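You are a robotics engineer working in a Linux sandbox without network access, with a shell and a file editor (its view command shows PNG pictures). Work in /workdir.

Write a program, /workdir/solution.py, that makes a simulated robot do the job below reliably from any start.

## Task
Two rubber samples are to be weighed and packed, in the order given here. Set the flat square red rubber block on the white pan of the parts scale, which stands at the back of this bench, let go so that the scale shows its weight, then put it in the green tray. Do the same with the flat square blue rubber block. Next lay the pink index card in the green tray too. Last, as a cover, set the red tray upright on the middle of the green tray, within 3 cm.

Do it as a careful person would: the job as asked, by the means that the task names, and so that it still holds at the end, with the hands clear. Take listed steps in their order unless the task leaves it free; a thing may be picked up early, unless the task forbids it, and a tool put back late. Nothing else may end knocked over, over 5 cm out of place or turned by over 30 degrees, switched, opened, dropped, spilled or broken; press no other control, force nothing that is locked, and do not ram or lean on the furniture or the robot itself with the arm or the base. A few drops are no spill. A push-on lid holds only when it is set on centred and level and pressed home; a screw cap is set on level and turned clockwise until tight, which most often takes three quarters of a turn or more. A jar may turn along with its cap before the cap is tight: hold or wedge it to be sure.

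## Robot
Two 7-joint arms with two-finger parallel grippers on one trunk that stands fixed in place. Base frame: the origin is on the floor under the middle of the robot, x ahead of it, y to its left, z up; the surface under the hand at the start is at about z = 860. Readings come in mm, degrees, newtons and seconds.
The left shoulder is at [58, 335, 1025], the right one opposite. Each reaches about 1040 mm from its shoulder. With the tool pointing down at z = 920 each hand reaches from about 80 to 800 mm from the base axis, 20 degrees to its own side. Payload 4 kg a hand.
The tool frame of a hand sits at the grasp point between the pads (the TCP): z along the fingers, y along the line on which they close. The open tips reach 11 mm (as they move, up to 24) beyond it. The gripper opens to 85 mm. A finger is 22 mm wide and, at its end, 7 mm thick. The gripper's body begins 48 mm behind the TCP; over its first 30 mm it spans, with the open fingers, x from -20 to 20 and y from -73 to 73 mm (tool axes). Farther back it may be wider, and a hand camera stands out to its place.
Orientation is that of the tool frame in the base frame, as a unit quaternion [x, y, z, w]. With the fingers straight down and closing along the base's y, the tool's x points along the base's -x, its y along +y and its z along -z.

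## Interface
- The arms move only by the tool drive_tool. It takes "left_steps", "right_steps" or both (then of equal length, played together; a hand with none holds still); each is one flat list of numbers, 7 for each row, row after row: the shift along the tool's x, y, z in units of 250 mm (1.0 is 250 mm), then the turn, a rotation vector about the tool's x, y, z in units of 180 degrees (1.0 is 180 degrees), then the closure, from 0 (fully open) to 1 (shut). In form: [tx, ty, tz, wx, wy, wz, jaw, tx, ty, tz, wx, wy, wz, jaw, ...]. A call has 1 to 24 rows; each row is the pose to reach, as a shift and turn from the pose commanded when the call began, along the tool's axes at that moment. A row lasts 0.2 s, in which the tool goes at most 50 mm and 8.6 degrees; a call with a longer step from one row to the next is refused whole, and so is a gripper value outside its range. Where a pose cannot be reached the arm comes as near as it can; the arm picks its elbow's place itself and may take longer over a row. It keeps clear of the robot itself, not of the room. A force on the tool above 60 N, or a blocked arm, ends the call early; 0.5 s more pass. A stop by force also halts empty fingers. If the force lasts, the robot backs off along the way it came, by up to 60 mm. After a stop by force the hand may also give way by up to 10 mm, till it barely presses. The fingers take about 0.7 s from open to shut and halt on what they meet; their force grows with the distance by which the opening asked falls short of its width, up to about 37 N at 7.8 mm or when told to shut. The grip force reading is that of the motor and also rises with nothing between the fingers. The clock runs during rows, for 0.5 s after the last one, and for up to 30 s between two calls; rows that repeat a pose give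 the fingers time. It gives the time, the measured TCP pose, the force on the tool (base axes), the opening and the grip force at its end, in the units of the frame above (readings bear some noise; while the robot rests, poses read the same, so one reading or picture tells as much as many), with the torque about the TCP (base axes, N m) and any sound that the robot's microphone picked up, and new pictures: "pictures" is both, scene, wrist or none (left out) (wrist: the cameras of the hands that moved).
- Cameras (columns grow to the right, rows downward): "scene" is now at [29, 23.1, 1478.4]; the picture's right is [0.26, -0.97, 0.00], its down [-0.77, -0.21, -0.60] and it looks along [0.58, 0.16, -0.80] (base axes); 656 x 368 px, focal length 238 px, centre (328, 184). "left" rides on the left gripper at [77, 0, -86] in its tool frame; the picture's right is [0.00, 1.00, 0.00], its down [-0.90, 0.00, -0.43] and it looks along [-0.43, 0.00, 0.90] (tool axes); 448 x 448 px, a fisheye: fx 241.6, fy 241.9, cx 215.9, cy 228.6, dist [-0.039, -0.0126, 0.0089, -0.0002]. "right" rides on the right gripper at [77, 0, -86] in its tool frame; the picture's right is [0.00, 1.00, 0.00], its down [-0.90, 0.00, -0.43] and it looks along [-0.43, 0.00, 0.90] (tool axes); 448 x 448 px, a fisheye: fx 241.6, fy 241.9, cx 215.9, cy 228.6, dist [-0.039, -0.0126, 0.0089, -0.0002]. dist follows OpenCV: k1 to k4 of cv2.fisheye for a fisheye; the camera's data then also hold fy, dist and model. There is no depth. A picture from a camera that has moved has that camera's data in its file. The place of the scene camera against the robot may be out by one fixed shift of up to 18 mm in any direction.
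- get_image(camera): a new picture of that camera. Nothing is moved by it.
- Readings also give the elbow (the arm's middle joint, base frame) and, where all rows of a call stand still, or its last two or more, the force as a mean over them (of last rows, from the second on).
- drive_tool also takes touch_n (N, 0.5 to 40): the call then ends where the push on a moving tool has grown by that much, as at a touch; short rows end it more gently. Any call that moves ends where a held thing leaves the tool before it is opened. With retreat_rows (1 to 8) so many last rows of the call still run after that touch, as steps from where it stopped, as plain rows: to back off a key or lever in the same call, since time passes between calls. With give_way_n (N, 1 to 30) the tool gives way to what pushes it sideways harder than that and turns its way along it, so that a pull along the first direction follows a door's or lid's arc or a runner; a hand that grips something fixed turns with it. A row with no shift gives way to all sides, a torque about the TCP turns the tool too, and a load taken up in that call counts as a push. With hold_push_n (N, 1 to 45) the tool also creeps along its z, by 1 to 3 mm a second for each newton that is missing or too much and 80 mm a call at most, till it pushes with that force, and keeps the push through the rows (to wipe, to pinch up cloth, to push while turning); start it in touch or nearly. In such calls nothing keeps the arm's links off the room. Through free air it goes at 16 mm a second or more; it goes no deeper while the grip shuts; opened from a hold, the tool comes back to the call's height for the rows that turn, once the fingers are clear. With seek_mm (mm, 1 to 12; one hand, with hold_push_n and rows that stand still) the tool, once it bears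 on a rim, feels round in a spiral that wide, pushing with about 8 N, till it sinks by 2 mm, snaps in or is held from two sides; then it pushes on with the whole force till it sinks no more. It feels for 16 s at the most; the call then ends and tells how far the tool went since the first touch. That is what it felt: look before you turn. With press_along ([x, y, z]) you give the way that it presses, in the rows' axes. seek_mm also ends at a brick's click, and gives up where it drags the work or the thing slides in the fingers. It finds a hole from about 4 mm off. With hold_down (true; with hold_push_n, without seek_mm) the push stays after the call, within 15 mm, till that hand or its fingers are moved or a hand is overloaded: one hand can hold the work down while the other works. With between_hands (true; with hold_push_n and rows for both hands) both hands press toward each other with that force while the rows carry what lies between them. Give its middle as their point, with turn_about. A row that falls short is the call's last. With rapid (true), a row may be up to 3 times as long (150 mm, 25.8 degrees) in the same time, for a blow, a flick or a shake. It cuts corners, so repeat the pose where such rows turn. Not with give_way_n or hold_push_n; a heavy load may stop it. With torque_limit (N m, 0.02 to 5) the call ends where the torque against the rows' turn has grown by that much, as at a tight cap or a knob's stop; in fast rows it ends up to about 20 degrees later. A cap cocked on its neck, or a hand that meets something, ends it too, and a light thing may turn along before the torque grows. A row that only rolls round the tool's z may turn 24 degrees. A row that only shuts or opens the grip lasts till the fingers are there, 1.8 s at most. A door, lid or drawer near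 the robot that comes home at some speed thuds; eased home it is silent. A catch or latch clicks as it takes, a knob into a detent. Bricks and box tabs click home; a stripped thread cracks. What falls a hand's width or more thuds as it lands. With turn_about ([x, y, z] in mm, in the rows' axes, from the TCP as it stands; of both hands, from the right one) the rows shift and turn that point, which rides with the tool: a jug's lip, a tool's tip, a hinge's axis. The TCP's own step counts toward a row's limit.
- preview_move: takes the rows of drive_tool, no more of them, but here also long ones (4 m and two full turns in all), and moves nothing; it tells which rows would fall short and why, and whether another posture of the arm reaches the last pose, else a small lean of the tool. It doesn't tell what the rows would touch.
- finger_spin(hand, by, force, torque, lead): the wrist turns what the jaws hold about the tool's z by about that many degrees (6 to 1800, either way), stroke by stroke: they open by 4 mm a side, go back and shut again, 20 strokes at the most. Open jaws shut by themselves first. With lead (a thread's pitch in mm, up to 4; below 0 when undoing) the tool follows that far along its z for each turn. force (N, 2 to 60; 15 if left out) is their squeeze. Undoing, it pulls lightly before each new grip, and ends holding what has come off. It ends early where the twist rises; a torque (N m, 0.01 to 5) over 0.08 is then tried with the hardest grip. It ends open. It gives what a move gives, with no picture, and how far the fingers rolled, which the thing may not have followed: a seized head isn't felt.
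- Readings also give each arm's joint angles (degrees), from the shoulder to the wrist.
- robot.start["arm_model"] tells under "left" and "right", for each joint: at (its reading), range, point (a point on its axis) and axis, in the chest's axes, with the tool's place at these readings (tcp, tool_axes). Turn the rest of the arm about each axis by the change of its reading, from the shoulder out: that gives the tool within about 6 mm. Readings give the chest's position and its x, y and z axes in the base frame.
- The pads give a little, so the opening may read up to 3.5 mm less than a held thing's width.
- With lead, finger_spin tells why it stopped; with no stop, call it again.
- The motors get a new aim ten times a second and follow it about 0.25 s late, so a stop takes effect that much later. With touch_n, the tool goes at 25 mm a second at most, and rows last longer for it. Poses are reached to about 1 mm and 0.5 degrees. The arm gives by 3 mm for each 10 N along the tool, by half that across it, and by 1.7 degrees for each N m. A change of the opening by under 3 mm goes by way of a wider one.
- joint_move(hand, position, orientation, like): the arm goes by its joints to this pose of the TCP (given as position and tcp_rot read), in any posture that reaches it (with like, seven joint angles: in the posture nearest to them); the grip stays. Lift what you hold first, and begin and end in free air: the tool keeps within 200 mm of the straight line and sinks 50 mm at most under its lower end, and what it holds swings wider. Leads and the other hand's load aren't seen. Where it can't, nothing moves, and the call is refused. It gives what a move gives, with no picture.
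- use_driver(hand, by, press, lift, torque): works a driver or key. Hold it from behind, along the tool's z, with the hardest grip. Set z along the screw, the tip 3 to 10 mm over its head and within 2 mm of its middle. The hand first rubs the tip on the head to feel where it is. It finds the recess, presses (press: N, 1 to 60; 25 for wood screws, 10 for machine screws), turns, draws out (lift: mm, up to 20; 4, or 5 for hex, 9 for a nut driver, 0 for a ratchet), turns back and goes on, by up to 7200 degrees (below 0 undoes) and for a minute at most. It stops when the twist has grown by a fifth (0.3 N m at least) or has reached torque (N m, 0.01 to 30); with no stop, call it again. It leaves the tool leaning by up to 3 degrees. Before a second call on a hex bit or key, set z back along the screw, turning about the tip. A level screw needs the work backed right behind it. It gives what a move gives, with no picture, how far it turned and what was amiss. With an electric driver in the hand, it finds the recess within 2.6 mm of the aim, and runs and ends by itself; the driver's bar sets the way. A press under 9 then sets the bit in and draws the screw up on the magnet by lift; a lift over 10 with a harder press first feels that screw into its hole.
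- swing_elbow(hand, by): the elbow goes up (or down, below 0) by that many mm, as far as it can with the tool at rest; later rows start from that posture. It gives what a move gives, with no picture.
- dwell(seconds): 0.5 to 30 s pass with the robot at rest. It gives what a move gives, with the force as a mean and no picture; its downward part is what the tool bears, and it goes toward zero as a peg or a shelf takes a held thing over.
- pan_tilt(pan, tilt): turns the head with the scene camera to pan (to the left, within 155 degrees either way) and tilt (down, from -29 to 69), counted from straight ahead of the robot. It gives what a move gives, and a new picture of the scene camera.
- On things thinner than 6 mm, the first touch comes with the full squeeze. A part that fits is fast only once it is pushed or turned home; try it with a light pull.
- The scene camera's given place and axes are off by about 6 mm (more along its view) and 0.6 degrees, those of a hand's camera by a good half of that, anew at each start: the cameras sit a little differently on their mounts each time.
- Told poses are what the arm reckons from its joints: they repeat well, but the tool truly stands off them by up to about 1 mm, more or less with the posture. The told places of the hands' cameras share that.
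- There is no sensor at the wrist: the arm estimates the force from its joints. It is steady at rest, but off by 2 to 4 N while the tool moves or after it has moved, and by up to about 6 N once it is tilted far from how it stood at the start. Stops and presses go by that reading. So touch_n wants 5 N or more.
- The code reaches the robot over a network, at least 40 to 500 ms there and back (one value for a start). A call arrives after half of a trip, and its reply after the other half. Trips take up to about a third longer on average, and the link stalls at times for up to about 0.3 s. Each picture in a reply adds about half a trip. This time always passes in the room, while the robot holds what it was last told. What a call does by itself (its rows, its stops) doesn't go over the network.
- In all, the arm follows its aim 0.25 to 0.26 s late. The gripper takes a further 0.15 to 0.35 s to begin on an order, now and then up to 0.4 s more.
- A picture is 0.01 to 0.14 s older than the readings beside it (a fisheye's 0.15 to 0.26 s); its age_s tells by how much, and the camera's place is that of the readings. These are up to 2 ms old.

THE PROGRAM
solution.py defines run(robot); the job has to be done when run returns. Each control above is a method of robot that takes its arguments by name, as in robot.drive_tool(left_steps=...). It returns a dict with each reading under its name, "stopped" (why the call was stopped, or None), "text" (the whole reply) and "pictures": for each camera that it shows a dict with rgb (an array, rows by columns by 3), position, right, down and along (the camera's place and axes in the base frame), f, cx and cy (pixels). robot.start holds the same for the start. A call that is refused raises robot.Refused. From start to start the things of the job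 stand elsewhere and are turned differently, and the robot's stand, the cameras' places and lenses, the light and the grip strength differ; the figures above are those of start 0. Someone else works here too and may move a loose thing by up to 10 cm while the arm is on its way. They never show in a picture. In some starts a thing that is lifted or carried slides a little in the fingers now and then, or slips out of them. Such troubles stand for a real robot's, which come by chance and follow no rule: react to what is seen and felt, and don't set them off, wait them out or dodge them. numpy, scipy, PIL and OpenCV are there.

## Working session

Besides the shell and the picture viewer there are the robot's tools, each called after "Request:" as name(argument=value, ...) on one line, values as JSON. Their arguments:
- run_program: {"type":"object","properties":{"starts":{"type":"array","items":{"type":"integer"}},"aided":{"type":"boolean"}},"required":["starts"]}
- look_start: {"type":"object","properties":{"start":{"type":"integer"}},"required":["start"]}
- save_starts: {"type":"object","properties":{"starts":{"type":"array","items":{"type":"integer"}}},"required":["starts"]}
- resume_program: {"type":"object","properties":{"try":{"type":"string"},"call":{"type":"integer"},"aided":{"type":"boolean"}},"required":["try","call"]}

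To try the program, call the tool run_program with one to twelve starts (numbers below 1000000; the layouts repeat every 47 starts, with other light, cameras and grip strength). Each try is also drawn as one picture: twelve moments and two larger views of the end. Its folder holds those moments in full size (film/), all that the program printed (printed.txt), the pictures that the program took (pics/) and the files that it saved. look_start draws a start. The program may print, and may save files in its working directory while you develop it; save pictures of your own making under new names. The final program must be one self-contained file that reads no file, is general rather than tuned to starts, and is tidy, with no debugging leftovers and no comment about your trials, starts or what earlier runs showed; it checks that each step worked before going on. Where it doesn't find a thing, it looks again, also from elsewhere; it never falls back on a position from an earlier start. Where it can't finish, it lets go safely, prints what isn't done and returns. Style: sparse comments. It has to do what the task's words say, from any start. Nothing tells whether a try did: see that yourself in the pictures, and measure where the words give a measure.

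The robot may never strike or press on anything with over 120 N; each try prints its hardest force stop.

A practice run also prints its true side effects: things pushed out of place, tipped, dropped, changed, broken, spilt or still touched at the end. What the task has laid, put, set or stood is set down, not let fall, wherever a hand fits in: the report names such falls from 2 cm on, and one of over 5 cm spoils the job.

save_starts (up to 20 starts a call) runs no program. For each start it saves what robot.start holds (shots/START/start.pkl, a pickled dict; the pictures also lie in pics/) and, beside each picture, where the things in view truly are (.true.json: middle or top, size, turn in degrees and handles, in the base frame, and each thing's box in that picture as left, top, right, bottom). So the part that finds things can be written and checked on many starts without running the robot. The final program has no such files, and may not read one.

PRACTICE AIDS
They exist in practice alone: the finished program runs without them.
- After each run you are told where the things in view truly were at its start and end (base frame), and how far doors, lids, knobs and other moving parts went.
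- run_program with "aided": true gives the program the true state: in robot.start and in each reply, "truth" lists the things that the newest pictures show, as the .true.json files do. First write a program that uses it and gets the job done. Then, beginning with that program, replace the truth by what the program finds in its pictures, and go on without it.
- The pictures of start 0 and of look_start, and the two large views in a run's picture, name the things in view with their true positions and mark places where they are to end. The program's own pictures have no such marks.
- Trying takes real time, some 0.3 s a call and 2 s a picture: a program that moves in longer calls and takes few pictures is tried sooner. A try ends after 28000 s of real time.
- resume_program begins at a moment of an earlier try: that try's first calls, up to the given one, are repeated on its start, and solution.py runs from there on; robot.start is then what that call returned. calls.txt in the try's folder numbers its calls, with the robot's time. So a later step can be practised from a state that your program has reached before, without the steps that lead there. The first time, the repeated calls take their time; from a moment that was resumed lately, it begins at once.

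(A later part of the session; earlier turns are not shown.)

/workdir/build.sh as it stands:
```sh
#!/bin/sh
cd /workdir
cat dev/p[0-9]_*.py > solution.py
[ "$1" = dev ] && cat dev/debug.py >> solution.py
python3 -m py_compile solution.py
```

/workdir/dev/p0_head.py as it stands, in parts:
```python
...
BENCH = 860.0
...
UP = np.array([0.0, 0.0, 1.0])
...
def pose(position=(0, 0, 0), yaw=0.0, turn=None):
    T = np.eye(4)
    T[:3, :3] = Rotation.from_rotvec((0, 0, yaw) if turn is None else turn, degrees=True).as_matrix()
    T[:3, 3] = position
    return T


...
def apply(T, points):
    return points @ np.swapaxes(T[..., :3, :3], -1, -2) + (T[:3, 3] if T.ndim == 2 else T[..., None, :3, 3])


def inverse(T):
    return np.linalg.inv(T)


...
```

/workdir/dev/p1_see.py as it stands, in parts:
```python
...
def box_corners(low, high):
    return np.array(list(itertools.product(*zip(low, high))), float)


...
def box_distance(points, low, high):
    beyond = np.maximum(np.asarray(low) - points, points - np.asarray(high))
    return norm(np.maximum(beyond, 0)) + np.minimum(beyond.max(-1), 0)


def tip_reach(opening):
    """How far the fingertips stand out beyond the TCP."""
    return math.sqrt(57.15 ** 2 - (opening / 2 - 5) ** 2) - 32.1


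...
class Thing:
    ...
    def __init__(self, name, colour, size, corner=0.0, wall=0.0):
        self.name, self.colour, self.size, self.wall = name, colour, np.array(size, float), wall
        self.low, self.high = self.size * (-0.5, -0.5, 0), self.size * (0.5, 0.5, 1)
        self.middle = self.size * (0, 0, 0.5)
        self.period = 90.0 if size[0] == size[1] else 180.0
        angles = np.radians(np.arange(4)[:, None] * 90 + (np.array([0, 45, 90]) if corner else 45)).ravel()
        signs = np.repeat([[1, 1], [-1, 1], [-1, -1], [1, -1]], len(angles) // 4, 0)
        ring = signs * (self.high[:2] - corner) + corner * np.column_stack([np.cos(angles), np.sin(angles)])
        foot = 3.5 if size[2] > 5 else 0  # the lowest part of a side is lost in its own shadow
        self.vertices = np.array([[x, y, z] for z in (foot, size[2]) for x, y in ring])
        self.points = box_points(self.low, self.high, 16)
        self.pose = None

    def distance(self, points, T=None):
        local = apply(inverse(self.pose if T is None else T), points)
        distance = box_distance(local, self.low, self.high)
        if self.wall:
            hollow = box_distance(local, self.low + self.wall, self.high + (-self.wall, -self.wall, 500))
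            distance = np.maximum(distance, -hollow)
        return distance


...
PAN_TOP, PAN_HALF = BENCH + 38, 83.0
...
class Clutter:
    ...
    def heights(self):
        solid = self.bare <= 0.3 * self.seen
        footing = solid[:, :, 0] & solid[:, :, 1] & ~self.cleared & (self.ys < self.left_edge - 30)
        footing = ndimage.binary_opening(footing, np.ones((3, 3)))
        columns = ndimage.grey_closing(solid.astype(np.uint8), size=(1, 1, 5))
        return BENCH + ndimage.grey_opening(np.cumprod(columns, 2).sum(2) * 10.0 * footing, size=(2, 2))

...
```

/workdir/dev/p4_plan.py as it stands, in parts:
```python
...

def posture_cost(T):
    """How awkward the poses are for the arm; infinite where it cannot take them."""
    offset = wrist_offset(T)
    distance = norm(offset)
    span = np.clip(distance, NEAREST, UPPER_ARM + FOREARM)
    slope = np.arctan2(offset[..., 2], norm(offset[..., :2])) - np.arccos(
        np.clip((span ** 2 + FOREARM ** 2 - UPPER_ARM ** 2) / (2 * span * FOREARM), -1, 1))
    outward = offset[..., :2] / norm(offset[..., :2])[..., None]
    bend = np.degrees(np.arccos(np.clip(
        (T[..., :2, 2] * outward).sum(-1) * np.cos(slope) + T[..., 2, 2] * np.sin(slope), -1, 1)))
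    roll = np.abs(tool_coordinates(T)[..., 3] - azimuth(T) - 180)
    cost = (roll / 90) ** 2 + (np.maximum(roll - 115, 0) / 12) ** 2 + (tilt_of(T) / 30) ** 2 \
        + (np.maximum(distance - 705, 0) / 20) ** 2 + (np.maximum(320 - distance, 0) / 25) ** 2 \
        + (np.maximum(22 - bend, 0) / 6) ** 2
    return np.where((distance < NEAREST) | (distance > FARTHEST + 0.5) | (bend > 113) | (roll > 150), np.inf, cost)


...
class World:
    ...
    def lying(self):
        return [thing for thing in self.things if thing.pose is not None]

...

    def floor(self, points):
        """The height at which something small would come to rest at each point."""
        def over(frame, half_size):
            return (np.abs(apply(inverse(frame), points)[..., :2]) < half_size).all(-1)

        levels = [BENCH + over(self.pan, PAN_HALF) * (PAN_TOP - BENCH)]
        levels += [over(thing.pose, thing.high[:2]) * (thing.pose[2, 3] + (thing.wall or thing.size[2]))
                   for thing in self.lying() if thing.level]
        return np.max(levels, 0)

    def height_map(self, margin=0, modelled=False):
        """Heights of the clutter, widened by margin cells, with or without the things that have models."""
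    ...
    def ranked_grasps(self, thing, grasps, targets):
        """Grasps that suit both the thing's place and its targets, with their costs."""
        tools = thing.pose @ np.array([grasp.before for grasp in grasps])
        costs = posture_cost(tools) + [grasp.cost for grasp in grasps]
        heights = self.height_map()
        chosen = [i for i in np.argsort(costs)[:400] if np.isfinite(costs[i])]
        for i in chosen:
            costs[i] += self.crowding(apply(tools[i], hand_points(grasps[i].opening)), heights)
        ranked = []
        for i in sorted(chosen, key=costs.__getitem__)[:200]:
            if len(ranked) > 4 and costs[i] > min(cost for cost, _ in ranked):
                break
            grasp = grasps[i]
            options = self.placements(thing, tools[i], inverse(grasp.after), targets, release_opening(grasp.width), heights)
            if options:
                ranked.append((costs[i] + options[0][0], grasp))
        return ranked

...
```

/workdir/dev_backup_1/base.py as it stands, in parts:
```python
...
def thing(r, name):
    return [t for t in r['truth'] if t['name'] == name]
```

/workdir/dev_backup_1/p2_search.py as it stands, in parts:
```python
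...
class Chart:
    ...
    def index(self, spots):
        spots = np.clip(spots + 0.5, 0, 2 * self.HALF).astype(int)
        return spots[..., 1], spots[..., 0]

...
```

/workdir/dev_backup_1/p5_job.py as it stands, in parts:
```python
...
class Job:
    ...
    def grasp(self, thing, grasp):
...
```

```bash
cd /workdir && cat dev/p5_job.py
```

```text
# ---------------------------------------------------------------- the robot's skills

# Tool coordinates from which the hand camera sees the whole work area, from all sides.
VANTAGES = np.array([[380, 170, 1090, 70, 0, 0], [400, -110, 1100, 150, 0, 0], [330, 100, 1060, 245, 0, 0],
                     [560, 60, 1080, 215, 15, 0], [780, 130, 1040, 160, 35, 0]], float)
SCALE_VANTAGES = np.array([[330, -150, 1090, 120, 0, 0], [380, -230, 1100, 190, 0, 0], [300, -60, 1100, 90, 0, 0]], float)
GLARE = 244  # the bench's brightness from which on a camera no longer shows the card's pink
DETOUR_COST, WORST_COST = 40, 220


class Worker:
    """Keeps track of the things, picks them up and sets them down."""

    def __init__(self, robot):
        self.robot = robot
        self.arm = Arm(robot)
        self.red_block = Thing("red block", "red", (44, 44, 16), corner=1)
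        self.blue_block = Thing("blue block", "blue", (44, 44, 16), corner=1)
        self.card = Thing("index card", "pink", (127, 76, 2))
        self.green_tray = Thing("green tray", "green", (150, 120, 35), corner=6, wall=WALL)
        self.red_tray = Thing("red tray", "red", (150, 120, 35), corner=6, wall=WALL)
        self.blocks = self.red_block, self.blue_block
        self.world = World([*self.blocks, self.card, self.green_tray, self.red_tray])
        self.packed = {}  # what lies in the green tray, and where
        self.hand_correction, self.head_correction = np.zeros(6), np.zeros(6)
        self.dazzled = False  # the hand camera is too bright to tell pale things from the bench
        self.held = self.grasp = self.grip = self.source = None
        self.rng = np.random.default_rng(0)

    # ---- looking

    def hand_view(self):
        return View(self.arm.picture(), self.hand_correction, self.arm.pose, self.arm.opening)

    def head_view(self):
        picture = self.robot.get_image(camera="scene")["pictures"]["scene"]
        view = View(picture, self.head_correction, self.arm.pose, self.arm.opening)
        if self.held:
            view.hide(self.held, self.arm.pose @ self.grip)
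        return view

    def survey(self):
        """Looks over the bench from several sides, which also calibrates the cameras."""
        self.arm.park_right_hand()
        self.robot.pan_tilt(pan=5, tilt=52)
        self.arm.set_opening(FULL_OPENING)
        views, head_views = [], []
        for vantage in VANTAGES:
            self.arm.move(vantage)
            views.append(self.hand_view())
            if not head_views or views[0].white[1] > GLARE:
                head_views.append(self.head_view())
        self.dazzled = views[0].white[1] > max(GLARE, head_views[0].white[1])
        things = [thing for thing in self.world.things if not self.washed_out(thing)]
        for _ in range(2):
            seen = [(fit.score * min(view.pixels_per_mm(fit.pose[:3, 3]), 0.7), view, thing, fit.pose)
                    for view in views for thing in things
                    for fit in sightings(view, thing)[:1] if fit.good(coverage=0.6)]
            self.hand_correction[:] = calibrate(self.hand_correction, [item[1:] for item in seen])
        for _, _, thing, T in sorted(seen, key=lambda item: item[0]):
            self.record(thing, T)
        align(head_views, self.world.lying())
        for view in head_views if self.dazzled else views:
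            self.world.clutter.add(view)
        for view in views:
            self.world.clutter.add_edge(view)
        if self.dazzled:
            self.resight(self.card, head_views, 0.6)
        self.locate_pan(views)
        for thing in self.world.things:
            if thing.pose is None:
                self.find(thing)

    def locate_pan(self, views):
        for vantage in [*SCALE_VANTAGES, None]:
            pans = [(view.pixels_per_mm(T[:3, 3]), T) for view in views for T in [find_pan(view)] if T is not None]
            if pans:
                self.world.pan = max(pans, key=lambda item: item[0])[1]
                return
            if vantage is not None:
                self.arm.move(vantage)
                views = [self.hand_view(), self.head_view()]
        raise Setback("the scale is not to be seen")

    def washed_out(self, thing):
        return self.dazzled and thing is self.card

    def look(self):
        """A view from the hand. It also checks the hold on a held thing, and notices things that were moved."""
        view = self.hand_view()
        if self.held:
            self.measure_hold(view)
            view.hide(self.held, self.arm.pose @ self.grip)
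        self.world.clutter.add(self.head_view() if self.dazzled else view)
        self.world.clutter.add_edge(view)
        for thing in self.world.lying():
            pixels = view.project(apply(thing.pose, thing.points))
            bare = view.sample(~view.blocked & (view.mask(thing.colour) == 0), pixels).mean()
            if bare > 0.3 and thing.level and thing not in self.packed and not self.washed_out(thing):
                self.resight(thing, [view], 0.7)
        return view

    def look_from(self, station):
        self.travel(station, descend=False)
        return self.look()

    def above(self, spot, height, roll=0.0):
        heading = math.degrees(math.atan2(spot[1] - SHOULDER[1], spot[0] - SHOULDER[0])) + 180 + roll
        outward = spot[:2] - SHOULDER[:2]
        spot = SHOULDER[:2] + outward * max(1, NEAREST / norm(outward))
        return tool_coordinates(within_reach(tool_pose([*spot, BENCH + height, heading, 0, 0])))

    def measure_hold(self, view):
        tool, thing = self.arm.pose, self.held
        self.check_hold()
        if self.washed_out(thing):
            return
        fits = []
        for sigma, spans in ((4, 1.5, 3, 2, 3, 2), (8, 4, 2)), ((15, 3, 12, 10, 20, 10), (25, 15, 8, 4, 2)):
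            fits.append(Sighting([view], thing, tool @ self.grip, sigma, spans, tool[:3, :3]))
            if fits[-1].support > 0.8:
                break
        best = max(fits, key=lambda fit: fit.support)
        if best.support > 0.6:
            self.grip = inverse(tool) @ best.pose

    def check_hold(self):
        if self.held and self.arm.opening < self.grasp.width - min(5, self.grasp.width * 0.7):
            thing, self.held = self.held, None
            thing.last_spot = (self.arm.pose @ self.grip)[:2, 3]
            raise Setback(f"the {thing.name} slipped out of the fingers")

    def record(self, thing, T):
        thing.pose, thing.last_spot = T, T[:2, 3]
        if thing is self.green_tray:
            for content, place in self.packed.items():
                self.record(content, T @ place)

    def resight(self, thing, views, coverage):
        """Looks in the views for a thing that lies level, not far from where it was; tells whether it was seen."""
        height = BENCH if thing.pose is None else thing.pose[2, 3]
        fits = [fit for view in views for fit in sightings(view, thing, height) if fit.good(4, coverage)
                and (thing.pose is None or norm(fit.pose[:2, 3] - thing.last_spot) < 150)]
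        if fits:
            T = max(fits, key=lambda fit: fit.score).pose
            if thing.pose is None or norm(T[:2, 3] - thing.last_spot) > 8:
                turns = 0 if thing.pose is None else round(float(yaw_of(thing.pose) - yaw_of(T)) / thing.period)
                self.record(thing, T @ pose(yaw=turns * thing.period))
                thing.views = []
        return bool(fits)

    def track(self, view, thing, coverage=0.35):
        """Refines a thing's pose from a view; tells whether it was seen there."""
        if self.washed_out(thing):
            view, coverage = self.head_view(), 0.2
        if thing.level:
            fit = Sighting([view], thing, thing.pose, spans=(12, 6, 3, 2))
            if fit.good(4 if self.washed_out(thing) else 2.5, coverage):
                if not self.washed_out(thing) or not self.near(thing, fit.pose, 5):
                    self.record(thing, fit.pose)
                return True
        if not thing.views:
            return False
        charts = self.charts(thing.views + [view], thing, thing.last_spot)
        middles, turns = np.tile(apply(thing.pose, thing.middle), (10, 1)), np.tile(thing.pose[:3, :3], (10, 1, 1))
        T, _ = refine(charts, middles, turns, (1, 0), self.rng)
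        scores = [chart.scores(apply(T, thing.middle)[None], T[None, :3, :3])[0] for chart in charts]
        if scores[-1] < 0.35 * np.mean(scores[:-1]):
            return False
        self.record(thing, thing.pose @ pose((inverse(thing.pose) @ T)[:3, 3] * (1, 1, 0)) if thing.level else T)
        return True

    @staticmethod
    def near(thing, expected, distance):
        moved, turned = difference(thing.pose, expected)
        return moved < distance and turned < distance

    # ---- searching

    def charts(self, views, thing, spot):
        lookalikes = [self.red_tray] if thing is self.red_block and self.red_tray.pose is not None else []
        return [Chart(view, thing, spot, lookalikes) for view in views]

    def candidates(self, view, thing):
        """Spots where a patch of the thing's colour might be, or hide, the thing."""
        largest = self.red_tray if thing is self.red_block else thing
        for contour in view.blobs(thing.colour):
            spot, sides, _ = cv2.minAreaRect(view.on_plane(contour, BENCH + 15)[:, :2].astype(np.float32))
            on_console = any(box_distance(apply(inverse(self.world.pan), np.array([*spot, BENCH + 15])), *box) < 0
                             for box in SCALE_BOXES[1:])
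            if in_work_area(spot) and spot[1] < self.world.clutter.left_edge + 30 and not on_console \
                    and 0.2 * np.prod(thing.size[:2]) < np.prod(sides) < 3 * np.prod(largest.size[:2]):
                yield np.array(spot)

    def examine(self, thing, spot):
        """Looks at a spot from three sides. Returns the score, the pose and the views of the best fit there."""
        height = 115 + thing.size[0] / 3
        views = [self.look_from(self.above(spot, height + more, roll)) for more, roll in ((0, -50), (40, 0), (0, 50))]
        for tray in self.green_tray, self.red_tray:
            if tray.pose is not None and norm(tray.last_spot - spot) < 150:
                self.track(views[1], tray, 0.5)
        T, score = search(self.charts(views, thing, spot), self.world.floor, self.rng)
        if T is not None and self.world.height_map()[self.world.clutter.cells(apply(T, thing.middle))] > BENCH + 15:
            score *= 0.6
        return score, T, views

    def find(self, thing):
        """Searches for a thing that may lie anyhow: first where it was last, then all over the bench."""
        last = VANTAGES[3, :2] if thing.last_spot is None else thing.last_spot
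        thing.pose, thing.views = None, []
        self.packed.pop(thing, None)
        if not self.held:
            self.arm.set_opening(FULL_OPENING)
        tried, best = [], (0.27, None, None)
        for station in [self.above(last, 200), *sorted(VANTAGES, key=lambda v: norm(v[:2] - last)), None]:
            view = self.look_from(station) if station is not None else self.head_view()
            if self.washed_out(thing):
                if self.find_from_head(thing):
                    return
                continue
            for spot in sorted(self.candidates(view, thing), key=lambda spot: norm(spot - last)):
                if best[0] < 0.5 and len(tried) < 5 and all(norm(spot - other) > 50 for other in tried):
                    tried.append(spot)
                    best = max(best, self.examine(thing, spot), key=lambda found: found[0])
            if best[0] >= 0.5:
                break
        if best[1] is None:
            raise Setback(f"the {thing.name} is not to be seen")
        self.adopt(thing, *best[1:])

    def find_from_head(self, thing):
        view = self.head_view()
        for height in BENCH + WALL + self.red_block.size[2], BENCH:
            for fit in sightings(view, thing, height):
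                inside = norm(fit.pose[:2, 3] - self.green_tray.last_spot) < 30
                if fit.good(4, 0.5) and inside == (height > BENCH):
                    self.record(thing, fit.pose)
                    return True
        return False

    def adopt(self, thing, T, views):
        T = T if T[2, 2] > 0 else thing.flipped(T)
        if thing in self.blocks:
            T = self.label_up(thing, T, views)
        if T[2, 2] > math.cos(math.radians(4.5)):
            floor = self.world.floor(T[:3, 3])
            T = pose((*T[:2, 3], floor if abs(T[2, 3] - floor) < 4 else T[2, 3]), yaw_of(T))
        thing.views = views
        self.record(thing, T)

    def label_up(self, block, T, views):
        """Of the two poses that fit a block, the one whose upper face bears the label."""
        sides = [T, block.flipped(T)]
        evidence = [label_contrast(views, block, side) for side in sides]
        if not max(evidence)[0]:
            outward = (T[:2, 3] - SHOULDER[:2]) / norm(T[:2, 3] - SHOULDER[:2])
            facing = T[:2, 2] * (1 if T[:2, 2] @ outward > 0 else -1)
            views.append(self.look_from(self.above(T[:2, 3] + 110 * facing - 60 * outward, 110)))
            evidence = [label_contrast(views, block, side) for side in sides]
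        shown = int(evidence[1] > evidence[0])
        return sides[shown if evidence[shown][1] > 0.18 or not evidence[shown][0] else 1 - shown]

    # ---- moving

    def go(self, *waypoints, **options):
        stopped = self.arm.move(*waypoints, **options)
        if stopped and self.held and "left the tool" in stopped:
            self.arm.wait()
        self.check_hold()
        return stopped

    def travel(self, goal, descend=True):
        goal = tool_coordinates(within_reach(goal)) if goal.ndim == 2 else goal
        body, load = hand_points(int(self.arm.opening)), None
        if self.held:
            load = apply(self.grip, self.held.points)
            body = np.concatenate([body, load])
        lowest = BENCH + (-6 if self.held and self.grasp.flush else 28)
        track = self.world.route(self.arm.coordinates, goal, body, load, lowest)
        stopped = self.go(*track, *[goal][:descend], step=30 if self.held else 40, turn=6.5)
        if stopped:
            raise Setback(f"the arm was stopped on its way ({stopped})")

    def lower(self, target, beyond=0.0, up=UP):
        """Goes down to the target and beyond mm on, till it touches; returns how far above the target it ends."""
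        def height():
            return (self.arm.pose[:3, 3] - target[:3, 3]) @ up

        if height() > 10:
            self.go(shifted(target, 8 * up), step=5, turn=2, touch_n=9)
        for _ in range(3):
            before = height()
            if not self.go(shifted(target, -beyond * up), step=2, turn=2, touch_n=5.5) \
                    or height() < 2.5 or before - height() < 2.5:
                break
        return height()

    def rise(self, by, up=UP):
        self.go(within_reach(shifted(self.arm.pose, by * up)), step=12 if self.held else 15, turn=3)

    # ---- picking up

    def choose_grasp(self, thing, targets, aside):
        """The best grasp, and whether it serves only to set the thing aside for a better one."""
        grasps = list((tray_grasps if thing.wall else card_grasps if thing is self.card else block_grasps)(thing))
        secure = [grasp for grasp in grasps if not grasp.flush]
        plans = [(cost, grasp, False) for cost, grasp in self.world.ranked_grasps(thing, secure, targets())]
        if aside and min([plan[0] for plan in plans], default=np.inf) > DETOUR_COST:
            plans += [(cost + DETOUR_COST, grasp, True) for cost, grasp in self.world.ranked_grasps(thing, grasps, aside())]
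        for cost, grasp, detour in sorted(plans, key=lambda plan: plan[0])[:8]:
            tool = thing.pose @ grasp.before
            if cost < WORST_COST and self.arm.can_follow(within_reach(shifted(tool, 80 * UP)), tool):
                return grasp, detour
        raise OutOfReach(f"no grasp on the {thing.name} is in reach")

    def pick(self, thing, targets, aside):
        """Picks a thing up; tells whether it has to be set aside first."""
        for _ in range(5):
            if thing.pose is None:
                self.find(thing)
            grasp, detour = self.choose_grasp(thing, targets, aside)
            self.arm.set_opening(grasp.opening)
            tool, expected = thing.pose @ grasp.before, thing.pose
            up = upward(tool[:3, 1])
            tips = apply(tool, tip_reach(grasp.width) * UP)
            clear = np.clip(((apply(thing.pose, thing.points) - tips) @ up).max(), 2, 35)
            self.travel(shifted(tool, (clear + 75) * up))
            if not self.track(self.look(), thing):
                self.find(thing)
            elif self.near(thing, expected, 10):
                expected = thing.pose
                self.go(within_reach(shifted(thing.pose @ grasp.before, (clear + 10) * up)), step=15, turn=3)
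                if self.washed_out(thing) or self.track(self.look(), thing, 0.25) and self.near(thing, expected, 4):
                    self.close_on(thing, grasp, up)
                    return detour
                self.rise(50, up)
        raise Setback(f"the {thing.name} does not stay in view")

    def close_on(self, thing, grasp, up):
        target = thing.pose @ grasp.before
        self.go(within_reach(shifted(target, ((self.arm.pose - target)[:3, 3] @ up) * up)), step=5, turn=2)
        obstructed = self.lower(target, 7 if grasp.flush else 0, up) > 4
        if not obstructed:
            self.arm.set_opening(grasp.width - 10 if thing is self.card else 0)
        if obstructed or not -2.5 < self.arm.opening - grasp.width < (3 if np.allclose(grasp.before, grasp.after) else 18):
            self.arm.set_opening(grasp.opening)
            self.rise(50, up)
            thing.pose = None
            raise Setback(f"the fingers did not get hold of the {thing.name}")
        self.source = self.arm.pose
        self.held, self.grasp = thing, grasp
        self.grip = inverse(self.source) @ target @ inverse(grasp.after)
        thing.pose, thing.views = None, []
        self.packed.pop(thing, None)
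        if not grasp.flush:
            self.rise(30, up)
            self.look()

    # ---- setting down

    def choose_placement(self, targets):
        options = self.world.placements(self.held, self.arm.pose, self.grip, targets(), release_opening(self.grasp.width),
                                        self.world.height_map())
        for cost, tool in options[:5]:
            if cost < WORST_COST and self.arm.can_follow(within_reach(shifted(tool, 70 * UP)), tool):
                return tool
        raise Setback(f"there is no way to set the {self.held.name} down there")

    def place(self, targets, base=None):
        """Sets the held thing down on one of the targets; base is the loose thing that they belong to."""
        thing = self.held
        for _ in range(5):
            tool = self.choose_placement(targets)
            if self.grasp.flush:
                self.travel(shifted(tool, 8 * UP))
                self.go(shifted(tool, 2 * UP), step=3)
                return self.release()
            hover = shifted(tool, (45 if base and thing in self.blocks else 30) * UP)
            if thing.wall:
                inward = (tool @ self.grip)[:3, 3] - tool[:3, 3]
                aside = 45 * np.sign(inward @ tool[:3, 1]) * tool[:3, 1] - 30 * tool[:3, 0]
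                hover = shifted(hover, aside * (1, 1, 0))
            expected = base and base.pose
            self.travel(hover)
            view = self.look()
            if base and not self.track(view, base, 0.2):
                if not self.resight(base, [view, self.head_view()], 0.3):
                    self.find(base)
            if base and not self.near(base, expected, 8):
                continue
            previous, tool = tool, self.choose_placement(targets)
            if difference(previous, tool)[0] > 25 or difference(previous, tool)[1] > 20:
                continue
            self.go(within_reach(shifted(tool, (hover[2, 3] - previous[2, 3]) * UP)), step=12, turn=3)
            if -8 < self.lower(tool, beyond=10) < (12 if thing is self.card else 8):
                return self.release()
            self.rise(45)
        raise Setback(f"the {thing.name} could not be set down")

    def release(self):
        thing, self.held = self.held, None
        self.record(thing, self.arm.pose @ self.grip)
        self.arm.set_opening(release_opening(self.grasp.width))
        self.go(within_reach(shifted(self.arm.pose, 35 * UP)), step=8, turn=2)
        self.rise(55)

    def put_back(self):
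        """Sets the held thing down where it was taken, or failing that right here."""
        thing = self.held
        try:
            self.travel(shifted(self.source, 30 * UP))
        except Setback:
            if not self.held:
                raise
        self.lower(shifted(self.arm.pose, (BENCH - apply(self.arm.pose @ self.grip, thing.points)[:, 2].min()) * UP), 3)
        self.release()
        thing.pose = None

    def inspect(self, thing, height):
        """Finds out how a thing lies that was just set down level at that height."""
        self.record(thing, pose((*thing.last_spot, height), yaw_of(thing.pose)))
        view = self.look()
        if norm(thing.last_spot - self.green_tray.last_spot) < 80 and not thing.wall:
            self.track(view, self.green_tray)
        if not self.track(view, thing):
            self.find(thing)


# ---------------------------------------------------------------- the job

ATTEMPTS = 12


def as_targets(pairs):
    poses, costs = zip(*pairs)
    return np.array(poses), np.array(costs, float)


class Job(Worker):
    # ---- where things go; each target is a pose, with a cost, whose height is that of the support

    def on_pan(self):
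        return as_targets((self.world.pan @ pose((*spot, 0), yaw), norm(spot) / 10)
                          for spot in ((0, 0), (-12, 18), (0, 25), (15, 20)) for yaw in range(0, 360, 10))

    def in_tray(self, block):
        tray, targets = self.green_tray, []
        others = [other for other in self.packed if other is not block]
        for x, y, yaw in itertools.product((-40, -33, -27, 27, 33, 40), (-12, 0, 12), range(0, 360, 15)):
            T = tray.pose @ pose((x, y, WALL), yaw)
            rim = apply(T, block.points[block.points[:, 2] > 15])
            gap = min(other.distance(rim).min() for other in [tray] + others)
            side_room = abs(x) - 22 * (abs(math.cos(math.radians(yaw))) + abs(math.sin(math.radians(yaw))))
            targets.append((T, (max(0, 10 - gap) / 2) ** 2 + (max(0, 8 - side_room) / 4) ** 2 + abs(y) / 10
                            + abs(abs(x) - 33) / 12 + abs(wrap(yaw, 90)) / 40))
        return as_targets(targets)

    def on_blocks(self):
        return as_targets((self.green_tray.pose @ pose((x, y, WALL + self.red_block.size[2]), yaw), abs(x) + abs(y))
                          for x in (-2, 0, 2) for y in (-2, 0, 2) for yaw in (0, 180))

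    def on_green_tray(self):
        return as_targets((self.green_tray.pose @ pose(self.green_tray.size * UP, yaw), 0) for yaw in (0, 180))

    def on_bare_bench(self, block):
        """Poses from which a block ends label up, or else a quarter turn nearer to that."""
        pitches = {0: 0, 25: 2, 45: 6}
        if block.pose is None or block.pose[2, 2] < -0.3:
            pitches.update({90: 20, 180: 60})
        return as_targets((pose((*spot, BENCH), yaw) @ pose(turn=(pitch, 0, 0)) @ pose(yaw=side), cost + extra)
                          for spot, cost in self.world.clear_spots(block.last_spot) for pitch, extra in pitches.items()
                          for yaw in range(0, 360, 20) for side in range(0, 360, 90))

    def over_edge(self):
        """Poses of the card with one end beyond the edge of the bench, where the fingers can take it deeply."""
        card, targets = self.card, []
        heights, y = self.world.height_map(3, modelled=True), self.world.clutter.left_edge - 30
        for x, yaw in itertools.product(range(340, 720, 15), (-90, 90)):
            T = pose((x, y, BENCH), yaw)
            covered = heights[self.world.clutter.cells(apply(T, card.points * (1.3, 1.6, 1)))] > BENCH + 10
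            targets.append((T, 60 * covered.mean() + 10 * covered.any() + abs(x - card.last_spot[0]) / 60))
        return as_targets(targets)

    # ---- checks

    def weighed(self, block):
        self.robot.dwell(seconds=2)
        return block.level and abs(block.pose[2, 3] - PAN_TOP) < 4 and block.lies_within(self.world.pan, PAN_HALF - 3)

    def stowed(self, thing):
        tray = self.green_tray
        if thing.pose[2, 2] < 0.98 or apply(thing.pose, thing.points)[:, 2].max() > BENCH + tray.size[2] \
                or not thing.lies_within(tray.pose, tray.high[:2]):
            return False
        self.packed[thing] = inverse(tray.pose) @ thing.pose
        return True

    def covers(self, tray):
        below = self.green_tray
        return tray.level and abs(tray.pose[2, 3] - BENCH - below.size[2]) < 4 and norm(tray.last_spot - below.last_spot) < 14

    # ---- steps

    def transfer(self, thing, targets, base, check):
        """Brings a thing to one of the targets, and tries again till the check finds it there."""
        aside = None if thing.wall else self.over_edge if thing is self.card else lambda: self.on_bare_bench(thing)
        for _ in range(ATTEMPTS):
            try:
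                if self.held:
                    self.put_back()
                if base and base.pose is None:
                    self.find(base)
                if not self.pick(thing, targets, aside):
                    self.place(targets, base)
                    self.inspect(thing, targets()[0][0, 2, 3])
                    if check(thing):
                        return True
                    print(f"The {thing.name} does not lie as it should.")
                elif thing is self.card:
                    self.place(aside)
                    self.inspect(thing, BENCH)
                else:
                    self.place(aside)
                    thing.pose = None
            except OutOfReach as setback:
                if check(thing):
                    return True
                print(f"Setback: {setback}.")
                thing.pose = None
            except Setback as setback:
                print(f"Setback: {setback}.")
                self.back_off()
        return False

    def back_off(self):
        with contextlib.suppress(Setback):
            if not self.held:
                self.rise(60)

    def run(self):
        steps = []
        for block in self.blocks:
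            steps += [(f"weigh the {block.name}", block, self.on_pan, None, self.weighed),
                      (f"put the {block.name} in the green tray", block, functools.partial(self.in_tray, block),
                       self.green_tray, self.stowed)]
        steps += [("lay the index card in the green tray", self.card, self.on_blocks, self.green_tray, self.stowed),
                  ("set the red tray on the green tray", self.red_tray, self.on_green_tray, self.green_tray, self.covers)]
        try:
            self.survey()
            while steps and self.transfer(*steps[0][1:]):
                print("Done:", steps.pop(0)[0])
            if self.held:
                self.put_back()
        except Setback as setback:
            print(f"Setback: {setback}.")
        self.back_off()
        if steps:
            print("Not done:", "; ".join(step[0] for step in steps))


def run(robot):
    Job(robot).run()
```

```bash
cd /workdir && cat dev/debug.py dev/lib.py dev/t16.py dev/exp_drop.py
```

```text
# ======== development logging
import pickle as _pk, time as _tm
_LAST = {}; _MOVED = lambda t: _LOG[-1]['poses'][t.name] is not t.pose; _LOG = []; _ROUTES = []; _J = [None]
def _f(T): return '(%.1f,%.1f,%.1f y%.1f t%.1f)' % (*T[:3,3], yaw_of(T), tilt_of(T))
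import builtins as _b
_OUT = open('dev.txt', 'w')
def _say(*a): _b.print('%6.1f #%d' % (_J[0].arm.reply['time'], _N[0]), *a, file=_OUT, flush=True)
def print(*a):
    _say('***', *a)
    if not a[0].startswith('Done'): _b.print(*a)
_N = [0]; _TRUTH = [None]
class _R:
    def __init__(s, r): s.r = r; s.start = r.start; s.Refused = r.Refused
    def __getattr__(s, n):
        def call(**k):
            out = getattr(s.r, n)(**k); _N[0] += 1
            if out.get('truth') and out.get('pictures'): _TRUTH[0] = out['truth']
            if n == 'preview_move' and 'fall short' in out['text']: _say('preview', out['text'][:200])
            if n == 'drive_tool':
                extra = [l for l in out['text'].split('\n') if any(w in l for w in ('sound', 'heard', 'thud', 'short'))]
                if out['stopped'] or extra: _say('   stop', str(out['stopped'])[:110], out['left_position'], out['left_contact_force'], out['left_opening'], extra)
            return out
        return call
def _true(thing, T):
    name = {'red block':'rubber sample','blue block':'rubber sample','green tray':'green parts tray','red tray':'red parts tray'}.get(thing.name, thing.name)
    c = [t for t in _TRUTH[0] or [] if t['name'] == name]
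    if not c: return ''
    m = apply(T, thing.middle); t = min(c, key=lambda t: norm(np.array(t['centre']) - m))
    return 'err %s yaw %.1f truetilt %s' % ((m - t['centre']).round(1), wrap(yaw_of(T) - t['yaw'], thing.period), t['tilt'])
def _wrap(cls, name, after):
    f = getattr(cls, name)
    def g(self, *a, **k):
        t0 = _tm.process_time(); r = f(self, *a, **k); after(self, r, _tm.process_time() - t0, *a, **k); return r
    setattr(cls, name, g)
_pic = Arm.picture
def _picture(self):
    p = _pic(self); j = _J[0]
    _LOG.append(dict(n=_N[0], picture=p, tool=self.pose, opening=self.opening, correction=j.hand_correction, truth=_TRUTH[0], held=j.held and j.held.name, grip=j.grip, poses={t.name: t.pose for t in j.world.things}, pan=j.world.pan))
    return p
Arm.picture = _picture
_wrap(Job, 'survey', lambda s, r, dt: (_say('survey cpu %.1f' % dt, s.hand_correction.round(2), s.head_correction.round(1), s.dazzled, 'pan', s.world.pan is not None and _f(s.world.pan), 'edge', s.world.clutter.left_edge), [_say('  ', t.name, t.pose is not None and _f(t.pose)) for t in s.world.things]))
_wrap(Job, 'track', lambda s, r, dt, v, t, *a, **k: _say('track', t.name, r, _f(t.pose), _true(t, t.pose)))
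_wrap(Job, 'find', lambda s, r, dt, t, *a, **k: _say('FOUND', t.name, _f(t.pose), 'up %.2f' % t.pose[2, 2], _true(t, t.pose)))
_wrap(Job, 'measure_hold', lambda s, r, dt, v: s.held and _say('hold', s.held.name, _f(s.arm.pose @ s.grip), _true(s.held, s.arm.pose @ s.grip), 'open', s.arm.opening))
_wrap(Job, 'choose_grasp', lambda s, g, dt, t, *a: _say('grasp', t.name, _f(t.pose @ g[0].before), 'open', g[0].opening, 'detour' * g[1], 'flush' * g[0].flush, 'cost %.1f cpu %.1f' % (g[0].cost, dt)))
_wrap(World, 'ranked_grasps', lambda s, r, dt, *a: _say('   ranked', len(r), sorted(round(c, 1) for c, _ in r)[:3]))
_wrap(Job, 'examine', lambda s, r, dt, t, spot: _say('examine', t.name, spot.round(), 'score %.2f' % r[0], r[1] is not None and _f(r[1])))
_wrap(Job, 'resight', lambda s, r, dt, t, *a: r and _say('resight', t.name, _f(t.pose), _true(t, t.pose)) if r and _LAST.get(t.name) is not t.pose and not _LAST.__setitem__(t.name, t.pose) and not t.views and _MOVED(t) else None)
_wrap(Job, 'choose_placement', lambda s, T, dt, *a: _say('placement', _f(T), 'thing', _f(T @ s.grip), 'cpu %.1f' % dt))
_wrap(Job, 'lower', lambda s, r, dt, *a, **k: _say('lower ends %.1f' % r, s.arm.reply['left_contact_force'], s.arm.reply['left_joint angles']))
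_wrap(World, 'route', lambda s, r, dt, a, b, body, load, low: load is not None and (_say('route', a[:4].round(), r[len(r)//2, :3].round(), b[:4].round(), 'top %.0f cpu %.1f' % (r[:,2].max(), dt)), _ROUTES.append((len(_LOG), r, load))))
def run(robot):
    _J[0] = job = Job(_R(robot))
    try: job.run()
    finally: _pk.dump(_LOG, open('log.pkl', 'wb')); _pk.dump(_ROUTES, open('routes.pkl', 'wb'))
import pickle, sys, time, glob, json
sys.path.insert(0,'dev')
from tab import truth
from PIL import Image
for f in sorted(glob.glob('dev/p[0-9]_*.py')): exec(open(f).read())
np.set_printoptions(precision=2,suppress=True,linewidth=200)
def mk():
    return [Thing('redb','red',(44,44,16),1),Thing('blueb','blue',(44,44,16),1),Thing('index card','pink',(127,76,2)),Thing('green parts tray','green',(150,120,35),6,4),Thing('red parts tray','red',(150,120,35),6,4)]
def true_poses(T):
    out={}
    for t in T:
        n=t['name']
        if n=='rubber sample':
            if t['centre'][0]>1100: continue
            n='redb' if t['centre'][0]>540 else 'blueb'
        if 'yaw' in t and 'centre' in t: out[n]=pose([*t['centre'][:2],t['foot_top_z'][0]],t['yaw'])
        if n=='parts scale pan': out[n]=pose(t['top'],t['yaw'])
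    return out
def draw(view,items,sc=1):
    im=cv2.resize(view.raw.astype(np.uint8),None,fx=sc,fy=sc,interpolation=cv2.INTER_CUBIC)
    b=cv2.resize(view.blocked.astype(np.uint8),None,fx=sc,fy=sc)
    cs,_=cv2.findContours(b,cv2.RETR_LIST,cv2.CHAIN_APPROX_NONE); cv2.drawContours(im,cs,-1,(255,160,0),1)
    for th,T in items:
        for u in outline(view,th,T)[1]: cv2.circle(im,tuple(((u+.5)*sc-.5).round().astype(int)),1,(0,255,255),-1)
    return im
def sheet(ims,cols,f='dev/m.png'):
    h=max(i.shape[0] for i in ims); w=max(i.shape[1] for i in ims)
    M=np.zeros((h*((len(ims)+cols-1)//cols),w*cols,3),np.uint8)
    for k,i in enumerate(ims):
        if i.ndim==2: i=np.dstack([i]*3)
        M[k//cols*h:k//cols*h+i.shape[0],k%cols*w:k%cols*w+i.shape[1]]=i
    Image.fromarray(M).save(f)
def load(run):
    return pickle.load(open(glob.glob(f'runs/{run}_*/log.pkl')[0] if len(str(run))==3 else f'runs/{run}/log.pkl','rb'))
class _Fake:
    start=pickle.load(open('shots/0/start.pkl','rb'))
def view_of(e,job=None):
    v=View(e['picture'],e['correction'],e['tool'],e['opening'])
    return v
def world_at(log,k):
    j=Job(_Fake()); th={t.name:t for t in j.world.things}
    for e in log[:k+1]:
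        v=view_of(e)
        if e['held']: v.hide(th[e['held']],e['tool']@e['grip'])
        j.world.clutter.add(v); j.world.clutter.add_edge(v)
        for n,T in e['poses'].items(): th[n].pose=T
        j.world.height_map()
    e=log[max(k,5)]
    for n,T in e['poses'].items(): th[n].pose=T
    j.world.pan=e['pan']
    return j
def hm(h,sc=4):
    im=cv2.applyColorMap(np.clip((h-BENCH)*255/140,0,255).astype(np.uint8)[::-1,::-1],cv2.COLORMAP_TURBO)[...,::-1]
    return cv2.resize(im,None,fx=sc,fy=sc,interpolation=cv2.INTER_NEAREST)
exec(open('dev/lib.py').read())
# offline planning on true layouts
for s in map(int,sys.argv[1:]) if sys.argv[1:] else range(47):
    P=true_poses(truth(s)); j=Job(_Fake()); w=j.world
    for t,n in zip(w.things,['redb','blueb','index card','green parts tray','red parts tray']): j.record(t,P[n]@np.eye(4)); t.pose[2,3]=BENCH
    w.pan=pose(P['parts scale pan'][:3,3]); w.clutter.bare+=1
    w.clutter.edge_votes[np.abs(Clutter.EDGE_YS[:-1]-(w.pan[1,3]+569)).argmin()]=1
    j.arm.can_follow=lambda *a:True
    out='%2d'%s; t0=time.time()
    def step(t,targets,aside):
        global out
        for _ in range(3):
            gs=list((tray_grasps if t.wall else card_grasps if t is j.card else block_grasps)(t))
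            g,d=j.choose_grasp(t,targets,aside); tool=t.pose@g.before; tg=aside if d else targets
            c0=posture_cost(tool)+g.cost+w.crowding(apply(tool,hand_points(g.opening)),w.height_map())
            t.pose=None; c,T=w.placements(t,tool,inverse(g.after),tg(),release_opening(g.width),w.height_map())[0]
            Q=T@inverse(g.after); j.record(t,pose((*Q[:2,3],tg()[0][0,2,3]),yaw_of(Q)))
            out+=' %s%.0f+%.0f'%('*'*d,c0,c)
            if not d: break
        out+=' |'
    for b in j.blocks:
        step(b,j.on_pan,lambda:j.on_bare_bench(b)); step(b,lambda:j.in_tray(b),lambda:j.on_bare_bench(b)); assert j.stowed(b)
    step(j.card,j.on_blocks,j.over_edge); assert j.stowed(j.card); step(j.red_tray,j.on_green_tray,None)
    print(out,'%.0fs'%(time.time()-t0),flush=True)


# ======== experiment: let things go over rims and photograph them
def run(robot):
    _J[0] = job = Job(_R(robot))
    rng = np.random.default_rng(int(abs(robot.start['left_position'][0]) * 10))
    try:
        job.survey()
        def rim(tray, off):
            side = rng.integers(4); half = (60, 75)[side % 2]
            return tray.pose @ pose(yaw=90 * side) @ pose((rng.uniform(-30, 30), half + off, 49))
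        cases = [(job.red_block, job.on_pan, lambda: rim(job.red_tray, rng.uniform(-45, 10))),
                 (job.blue_block, job.on_pan, lambda: rim(job.green_tray, rng.uniform(-16, 12))),
                 (job.card, job.on_blocks, lambda: rim(job.green_tray, rng.uniform(-35, 30)))]
        for thing, targets, spot in cases:
            job.pick(thing, targets)
            p = spot()[:3, 3]
            here = job.arm.pose
            goal = within_reach(shifted(here, p - (here @ job.grip)[:3, 3]))
            job.travel(goal)
            job.held = None
            job.arm.set_opening(85)
            job.rise(70)
            _say('DROPPED', thing.name, p.round())
            p[2] = BENCH
            for roll, h in (0, 170), (-50, 130), (50, 130):
                job.go(job.above(p, h, roll)); job.look()
                _say('   pic', len(_LOG) - 1, [(t['centre'], t['yaw'], t['tilt']) for t in _TRUTH[0] if t['name'] in ('rubber sample', 'index card') and norm(np.array(t['centre']) - p) < 110])
            thing.pose = None
            job.go(job.above(p, 200, 0))
    finally: _pk.dump(_LOG, open('log.pkl', 'wb'))
```

```bash
cd /workdir && python3 - <<'E'
import re
p='dev/p1_see.py'; s=open(p).read()
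old=s[s.index("        self.pose = None\n\n    def distance"):s.index("        distance = box_distance(local, self.low, self.high)")]
new='''        self.pose = self.last_spot = None
        self.views = []  # the views in which a search found it

    @property
    def level(self):
        return self.pose[2, 2] > 0.999

    def flipped(self, T):
        return T @ pose(self.size * UP, turn=(180, 0, 0))

    def lies_within(self, frame, half_size):
        return (np.abs(apply(inverse(frame) @ self.pose, self.vertices)[:, :2]) < half_size).all()

    def distance(self, points):
        local = apply(inverse(self.pose), points)
'''
s=s.replace(old,new); open(p,'w').write(s)
E
cat dev/t9.py; python3 dev/t16.py 0 3 41 44
```

```text
exec(open('dev/lib.py').read())
ims=[]
for r in sys.argv[1:]:
    log=load(r); s=int(r.split('start')[1])%47
    out=r
    for k in (4,len(log)-1):
        j=world_at(log,k); h=j.world.height_map(0); h2=j.world.height_map(2)
        for t in truth(s):
            if t['name'] in('nose cone','rubber stamp','servo') and t['centre'][0]<900:
                c=j.world.clutter.cells(np.array(t['centre'])); out+=' %s %d/%d'%(t['name'][:4],h[c]-BENCH,h2[c]-BENCH)
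        out+=' |'
        ims.append(hm(h,2))
    print(out, j.world.clutter.left_edge)
sheet(ims[0::2]+ims[1::2],len(ims)//2)
 0 4+3 | 0+1 | 1+0 | 0+0 | 13+1 | 0+2 | 3s
 3 0+0 | 0+1 | 2+0 | 0+1 | 13+2 | 1+0 | 3s
41 0+0 | 0+5 | 0+2 | 0+3 | 14+7 | 0+1 | 3s
44 14+4 | 1+1 | 1+1 | 1+1 | 13+1 | 0+0 | 3s
```

```bash
cd /workdir && python3 - <<'E'
p='dev/p4_plan.py'; s=open(p).read()
s=s.replace('''        levels = [BENCH + over(self.pan, PAN_HALF) * (PAN_TOP - BENCH)]
''','''        levels = [(points[..., 1] < self.clutter.left_edge + 4) * BENCH, over(self.pan, PAN_HALF) * PAN_TOP]
''')
s=s.replace('''        costs = posture_cost(tools) + [grasp.cost for grasp in grasps]
        heights = self.height_map()
''','''        tips = apply(tools, np.array([fingertips(grasp.width) for grasp in grasps]))
        costs = posture_cost(tools) + [grasp.cost for grasp in grasps]
        costs[(tips[..., 2] < self.floor(tips, thing) - 1).any(-1)] = np.inf
        heights = self.height_map()
''')
s=s.replace('''    def floor(self, points):''','''    def floor(self, points, without=None):''')
s=s.replace('''for thing in self.lying() if thing.level]''','''for thing in self.lying() if thing.level and thing is not without]''')
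s=s.replace('''def posture_cost(T):''','''def fingertips(opening):
    return box_corners((-11, -opening / 2 - 7, tip_reach(opening)), (11, opening / 2 + 7, tip_reach(opening)))[::2]


def posture_cost(T):''')
open(p,'w').write(s)
p='dev/p1_see.py'; s=open(p).read()
s=s.replace("size=(1, 1, 5))","size=(1, 1, 3))")
open(p,'w').write(s)
E
python3 dev/t16.py; ls runs; python3 dev/t9.py 009_start0 009_start13 009_start18 009_start41 009_start44
```

```text
 0 4+3 | 0+1 | 1+0 | 0+0 | *0+2 3+5 | 0+2 | 4s
 1 0+0 | 0+1 | 1+0 | 0+1 | *0+2 3+4 | 0+3 | 3s
 2 1+1 | 0+0 | 0+0 | 0+0 | *0+1 3+4 | 0+0 | 3s
 3 0+0 | 0+1 | 2+0 | 0+1 | *0+3 3+4 | 1+0 | 3s
 4 0+0 | 0+2 | 0+0 | 0+2 | *0+2 3+6 | 0+1 | 3s
 5 1+1 | 0+0 | 1+0 | 0+0 | *0+2 3+4 | 0+0 | 3s
 6 2+2 | 0+0 | 0+2 | 0+1 | *1+1 3+4 | 0+0 | 3s
 7 1+1 | 0+1 | 0+2 | 0+1 | *1+1 3+4 | 0+0 | 3s
 8 2+2 | 0+1 | 0+0 | 0+1 | *1+1 3+4 | 1+1 | 3s
 9 1+1 | 1+1 | 2+1 | 1+1 | *0+1 3+5 | 0+2 | 3s
10 2+3 | 1+2 | 2+1 | 1+2 | *0+1 3+4 | 0+3 | 3s
11 2+2 | 0+1 | 0+0 | 0+1 | *1+2 3+4 | 0+1 | 3s
12 1+1 | 1+2 | 1+2 | 1+2 | *1+1 3+4 | 0+3 | 3s
13 0+0 | 0+0 | 0+2 | 0+0 | *1+1 3+4 | 1+1 | 3s
14 1+1 | 0+0 | 2+0 | 0+0 | *0+2 3+4 | 0+1 | 3s
15 1+1 | 0+2 | 0+0 | 0+2 | *1+1 3+5 | 1+2 | 3s
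16 0+0 | 0+1 | 1+3 | 0+1 | *1+1 3+4 | 1+2 | 3s
17 0+0 | 0+0 | 0+0 | 0+0 | *0+2 3+4 | 0+1 | 3s
18 1+1 | 1+1 | 2+1 | 1+1 | *0+2 3+5 | 0+0 | 3s
19 0+0 | 0+1 | 0+2 | 0+1 | *0+1 3+4 | 2+2 | 3s
20 0+0 | 0+1 | 1+2 | 0+1 | *0+2 3+4 | 0+0 | 3s
21 0+0 | 0+1 | 0+0 | 0+1 | *0+2 3+4 | 1+1 | 3s
22 0+0 | 0+1 | 0+0 | 0+1 | *1+2 3+4 | 0+2 | 3s
23 0+0 | 0+0 | 1+0 | 0+0 | *7+2 3+4 | 0+1 | 3s
24 0+0 | 0+0 | 0+0 | 0+1 | *1+1 3+4 | 1+2 | 3s
25 2+2 | 1+2 | 0+2 | 1+2 | *0+2 3+4 | 0+0 | 3s
26 3+3 | 0+0 | 0+2 | 0+0 | *0+1 3+4 | 0+0 | 3s
27 0+0 | 0+1 | 0+0 | 0+1 | *0+2 3+4 | 0+1 | 3s
28 1+0 | 0+0 | 0+0 | 0+0 | *0+3 3+4 | 0+0 | 3s
29 1+1 | 0+0 | 1+0 | 0+0 | *0+3 3+5 | 0+3 | 3s
30 0+0 | 0+0 | 1+0 | 0+0 | *0+2 3+5 | 0+0 | 3s
31 0+0 | 0+1 | 1+2 | 0+1 | *1+1 3+4 | 1+1 | 2s
32 0+0 | 0+1 | 1+0 | 0+1 | *0+13 3+4 | 1+1 | 3s
33 1+0 | 0+0 | 0+2 | 0+0 | *0+1 3+5 | 0+0 | 3s
34 3+2 | 0+1 | 0+2 | 0+1 | *1+1 3+4 | 0+1 | 3s
35 5+4 | 0+0 | 1+0 | 0+0 | *0+2 3+4 | 0+1 | 3s
36 4+4 | 0+1 | 0+0 | 0+0 | *8+3 3+4 | 0+0 | 3s
37 2+2 | 1+2 | 2+2 | 1+2 | *0+3 3+4 | 0+1 | 4s
38 1+1 | 0+1 | 1+3 | 0+1 | *0+1 3+4 | 0+0 | 3s
39 1+1 | 0+1 | 1+0 | 0+1 | *0+1 3+4 | 1+0 | 3s
40 0+0 | 0+1 | 1+2 | 0+1 | *0+1 3+4 | 1+1 | 3s
41 0+0 | 0+5 | 0+2 | 0+3 | *1+1 3+11 | 0+1 | 4s
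42 3+3 | 1+2 | 1+4 | 2+4 | *1+1 3+4 | 1+1 | 3s
43 1+1 | 1+1 | 2+1 | 1+1 | *0+2 3+3 | 1+1 | 4s
44 14+4 | 1+1 | 1+1 | 1+1 | *0+3 3+4 | 0+0 | 3s
45 2+2 | 1+1 | 2+1 | 1+1 | *0+2 3+4 | 0+2 | 4s
46 0+0 | 0+0 | 1+2 | 0+0 | *1+1 3+4 | 0+0 | 3s
002_start1
005_start3
006_start21
007_start3
008_start3
009_start0
009_start13
009_start18
009_start19
009_start41
009_start44
010_start1
010_start12
010_start30
010_start5
011_start1
011_start41
009_start0 rubb 100/130 nose 90/110 | rubb 100/130 nose 90/110 | 315.0
009_start13 nose 130/130 rubb 90/110 serv 40/50 | nose 130/130 rubb 90/110 serv 40/50 | 317.0
009_start18 nose 130/130 rubb 90/110 | nose 130/130 rubb 80/110 | 267.0
009_start41 nose 130/130 rubb 90/110 | nose 130/130 rubb 80/80 | 317.0
009_start44 nose 90/100 rubb 100/130 | nose 90/100 rubb 100/130 | 265.0
```

```bash
cd /workdir && ./build.sh dev && echo ok
```

```text
ok
```

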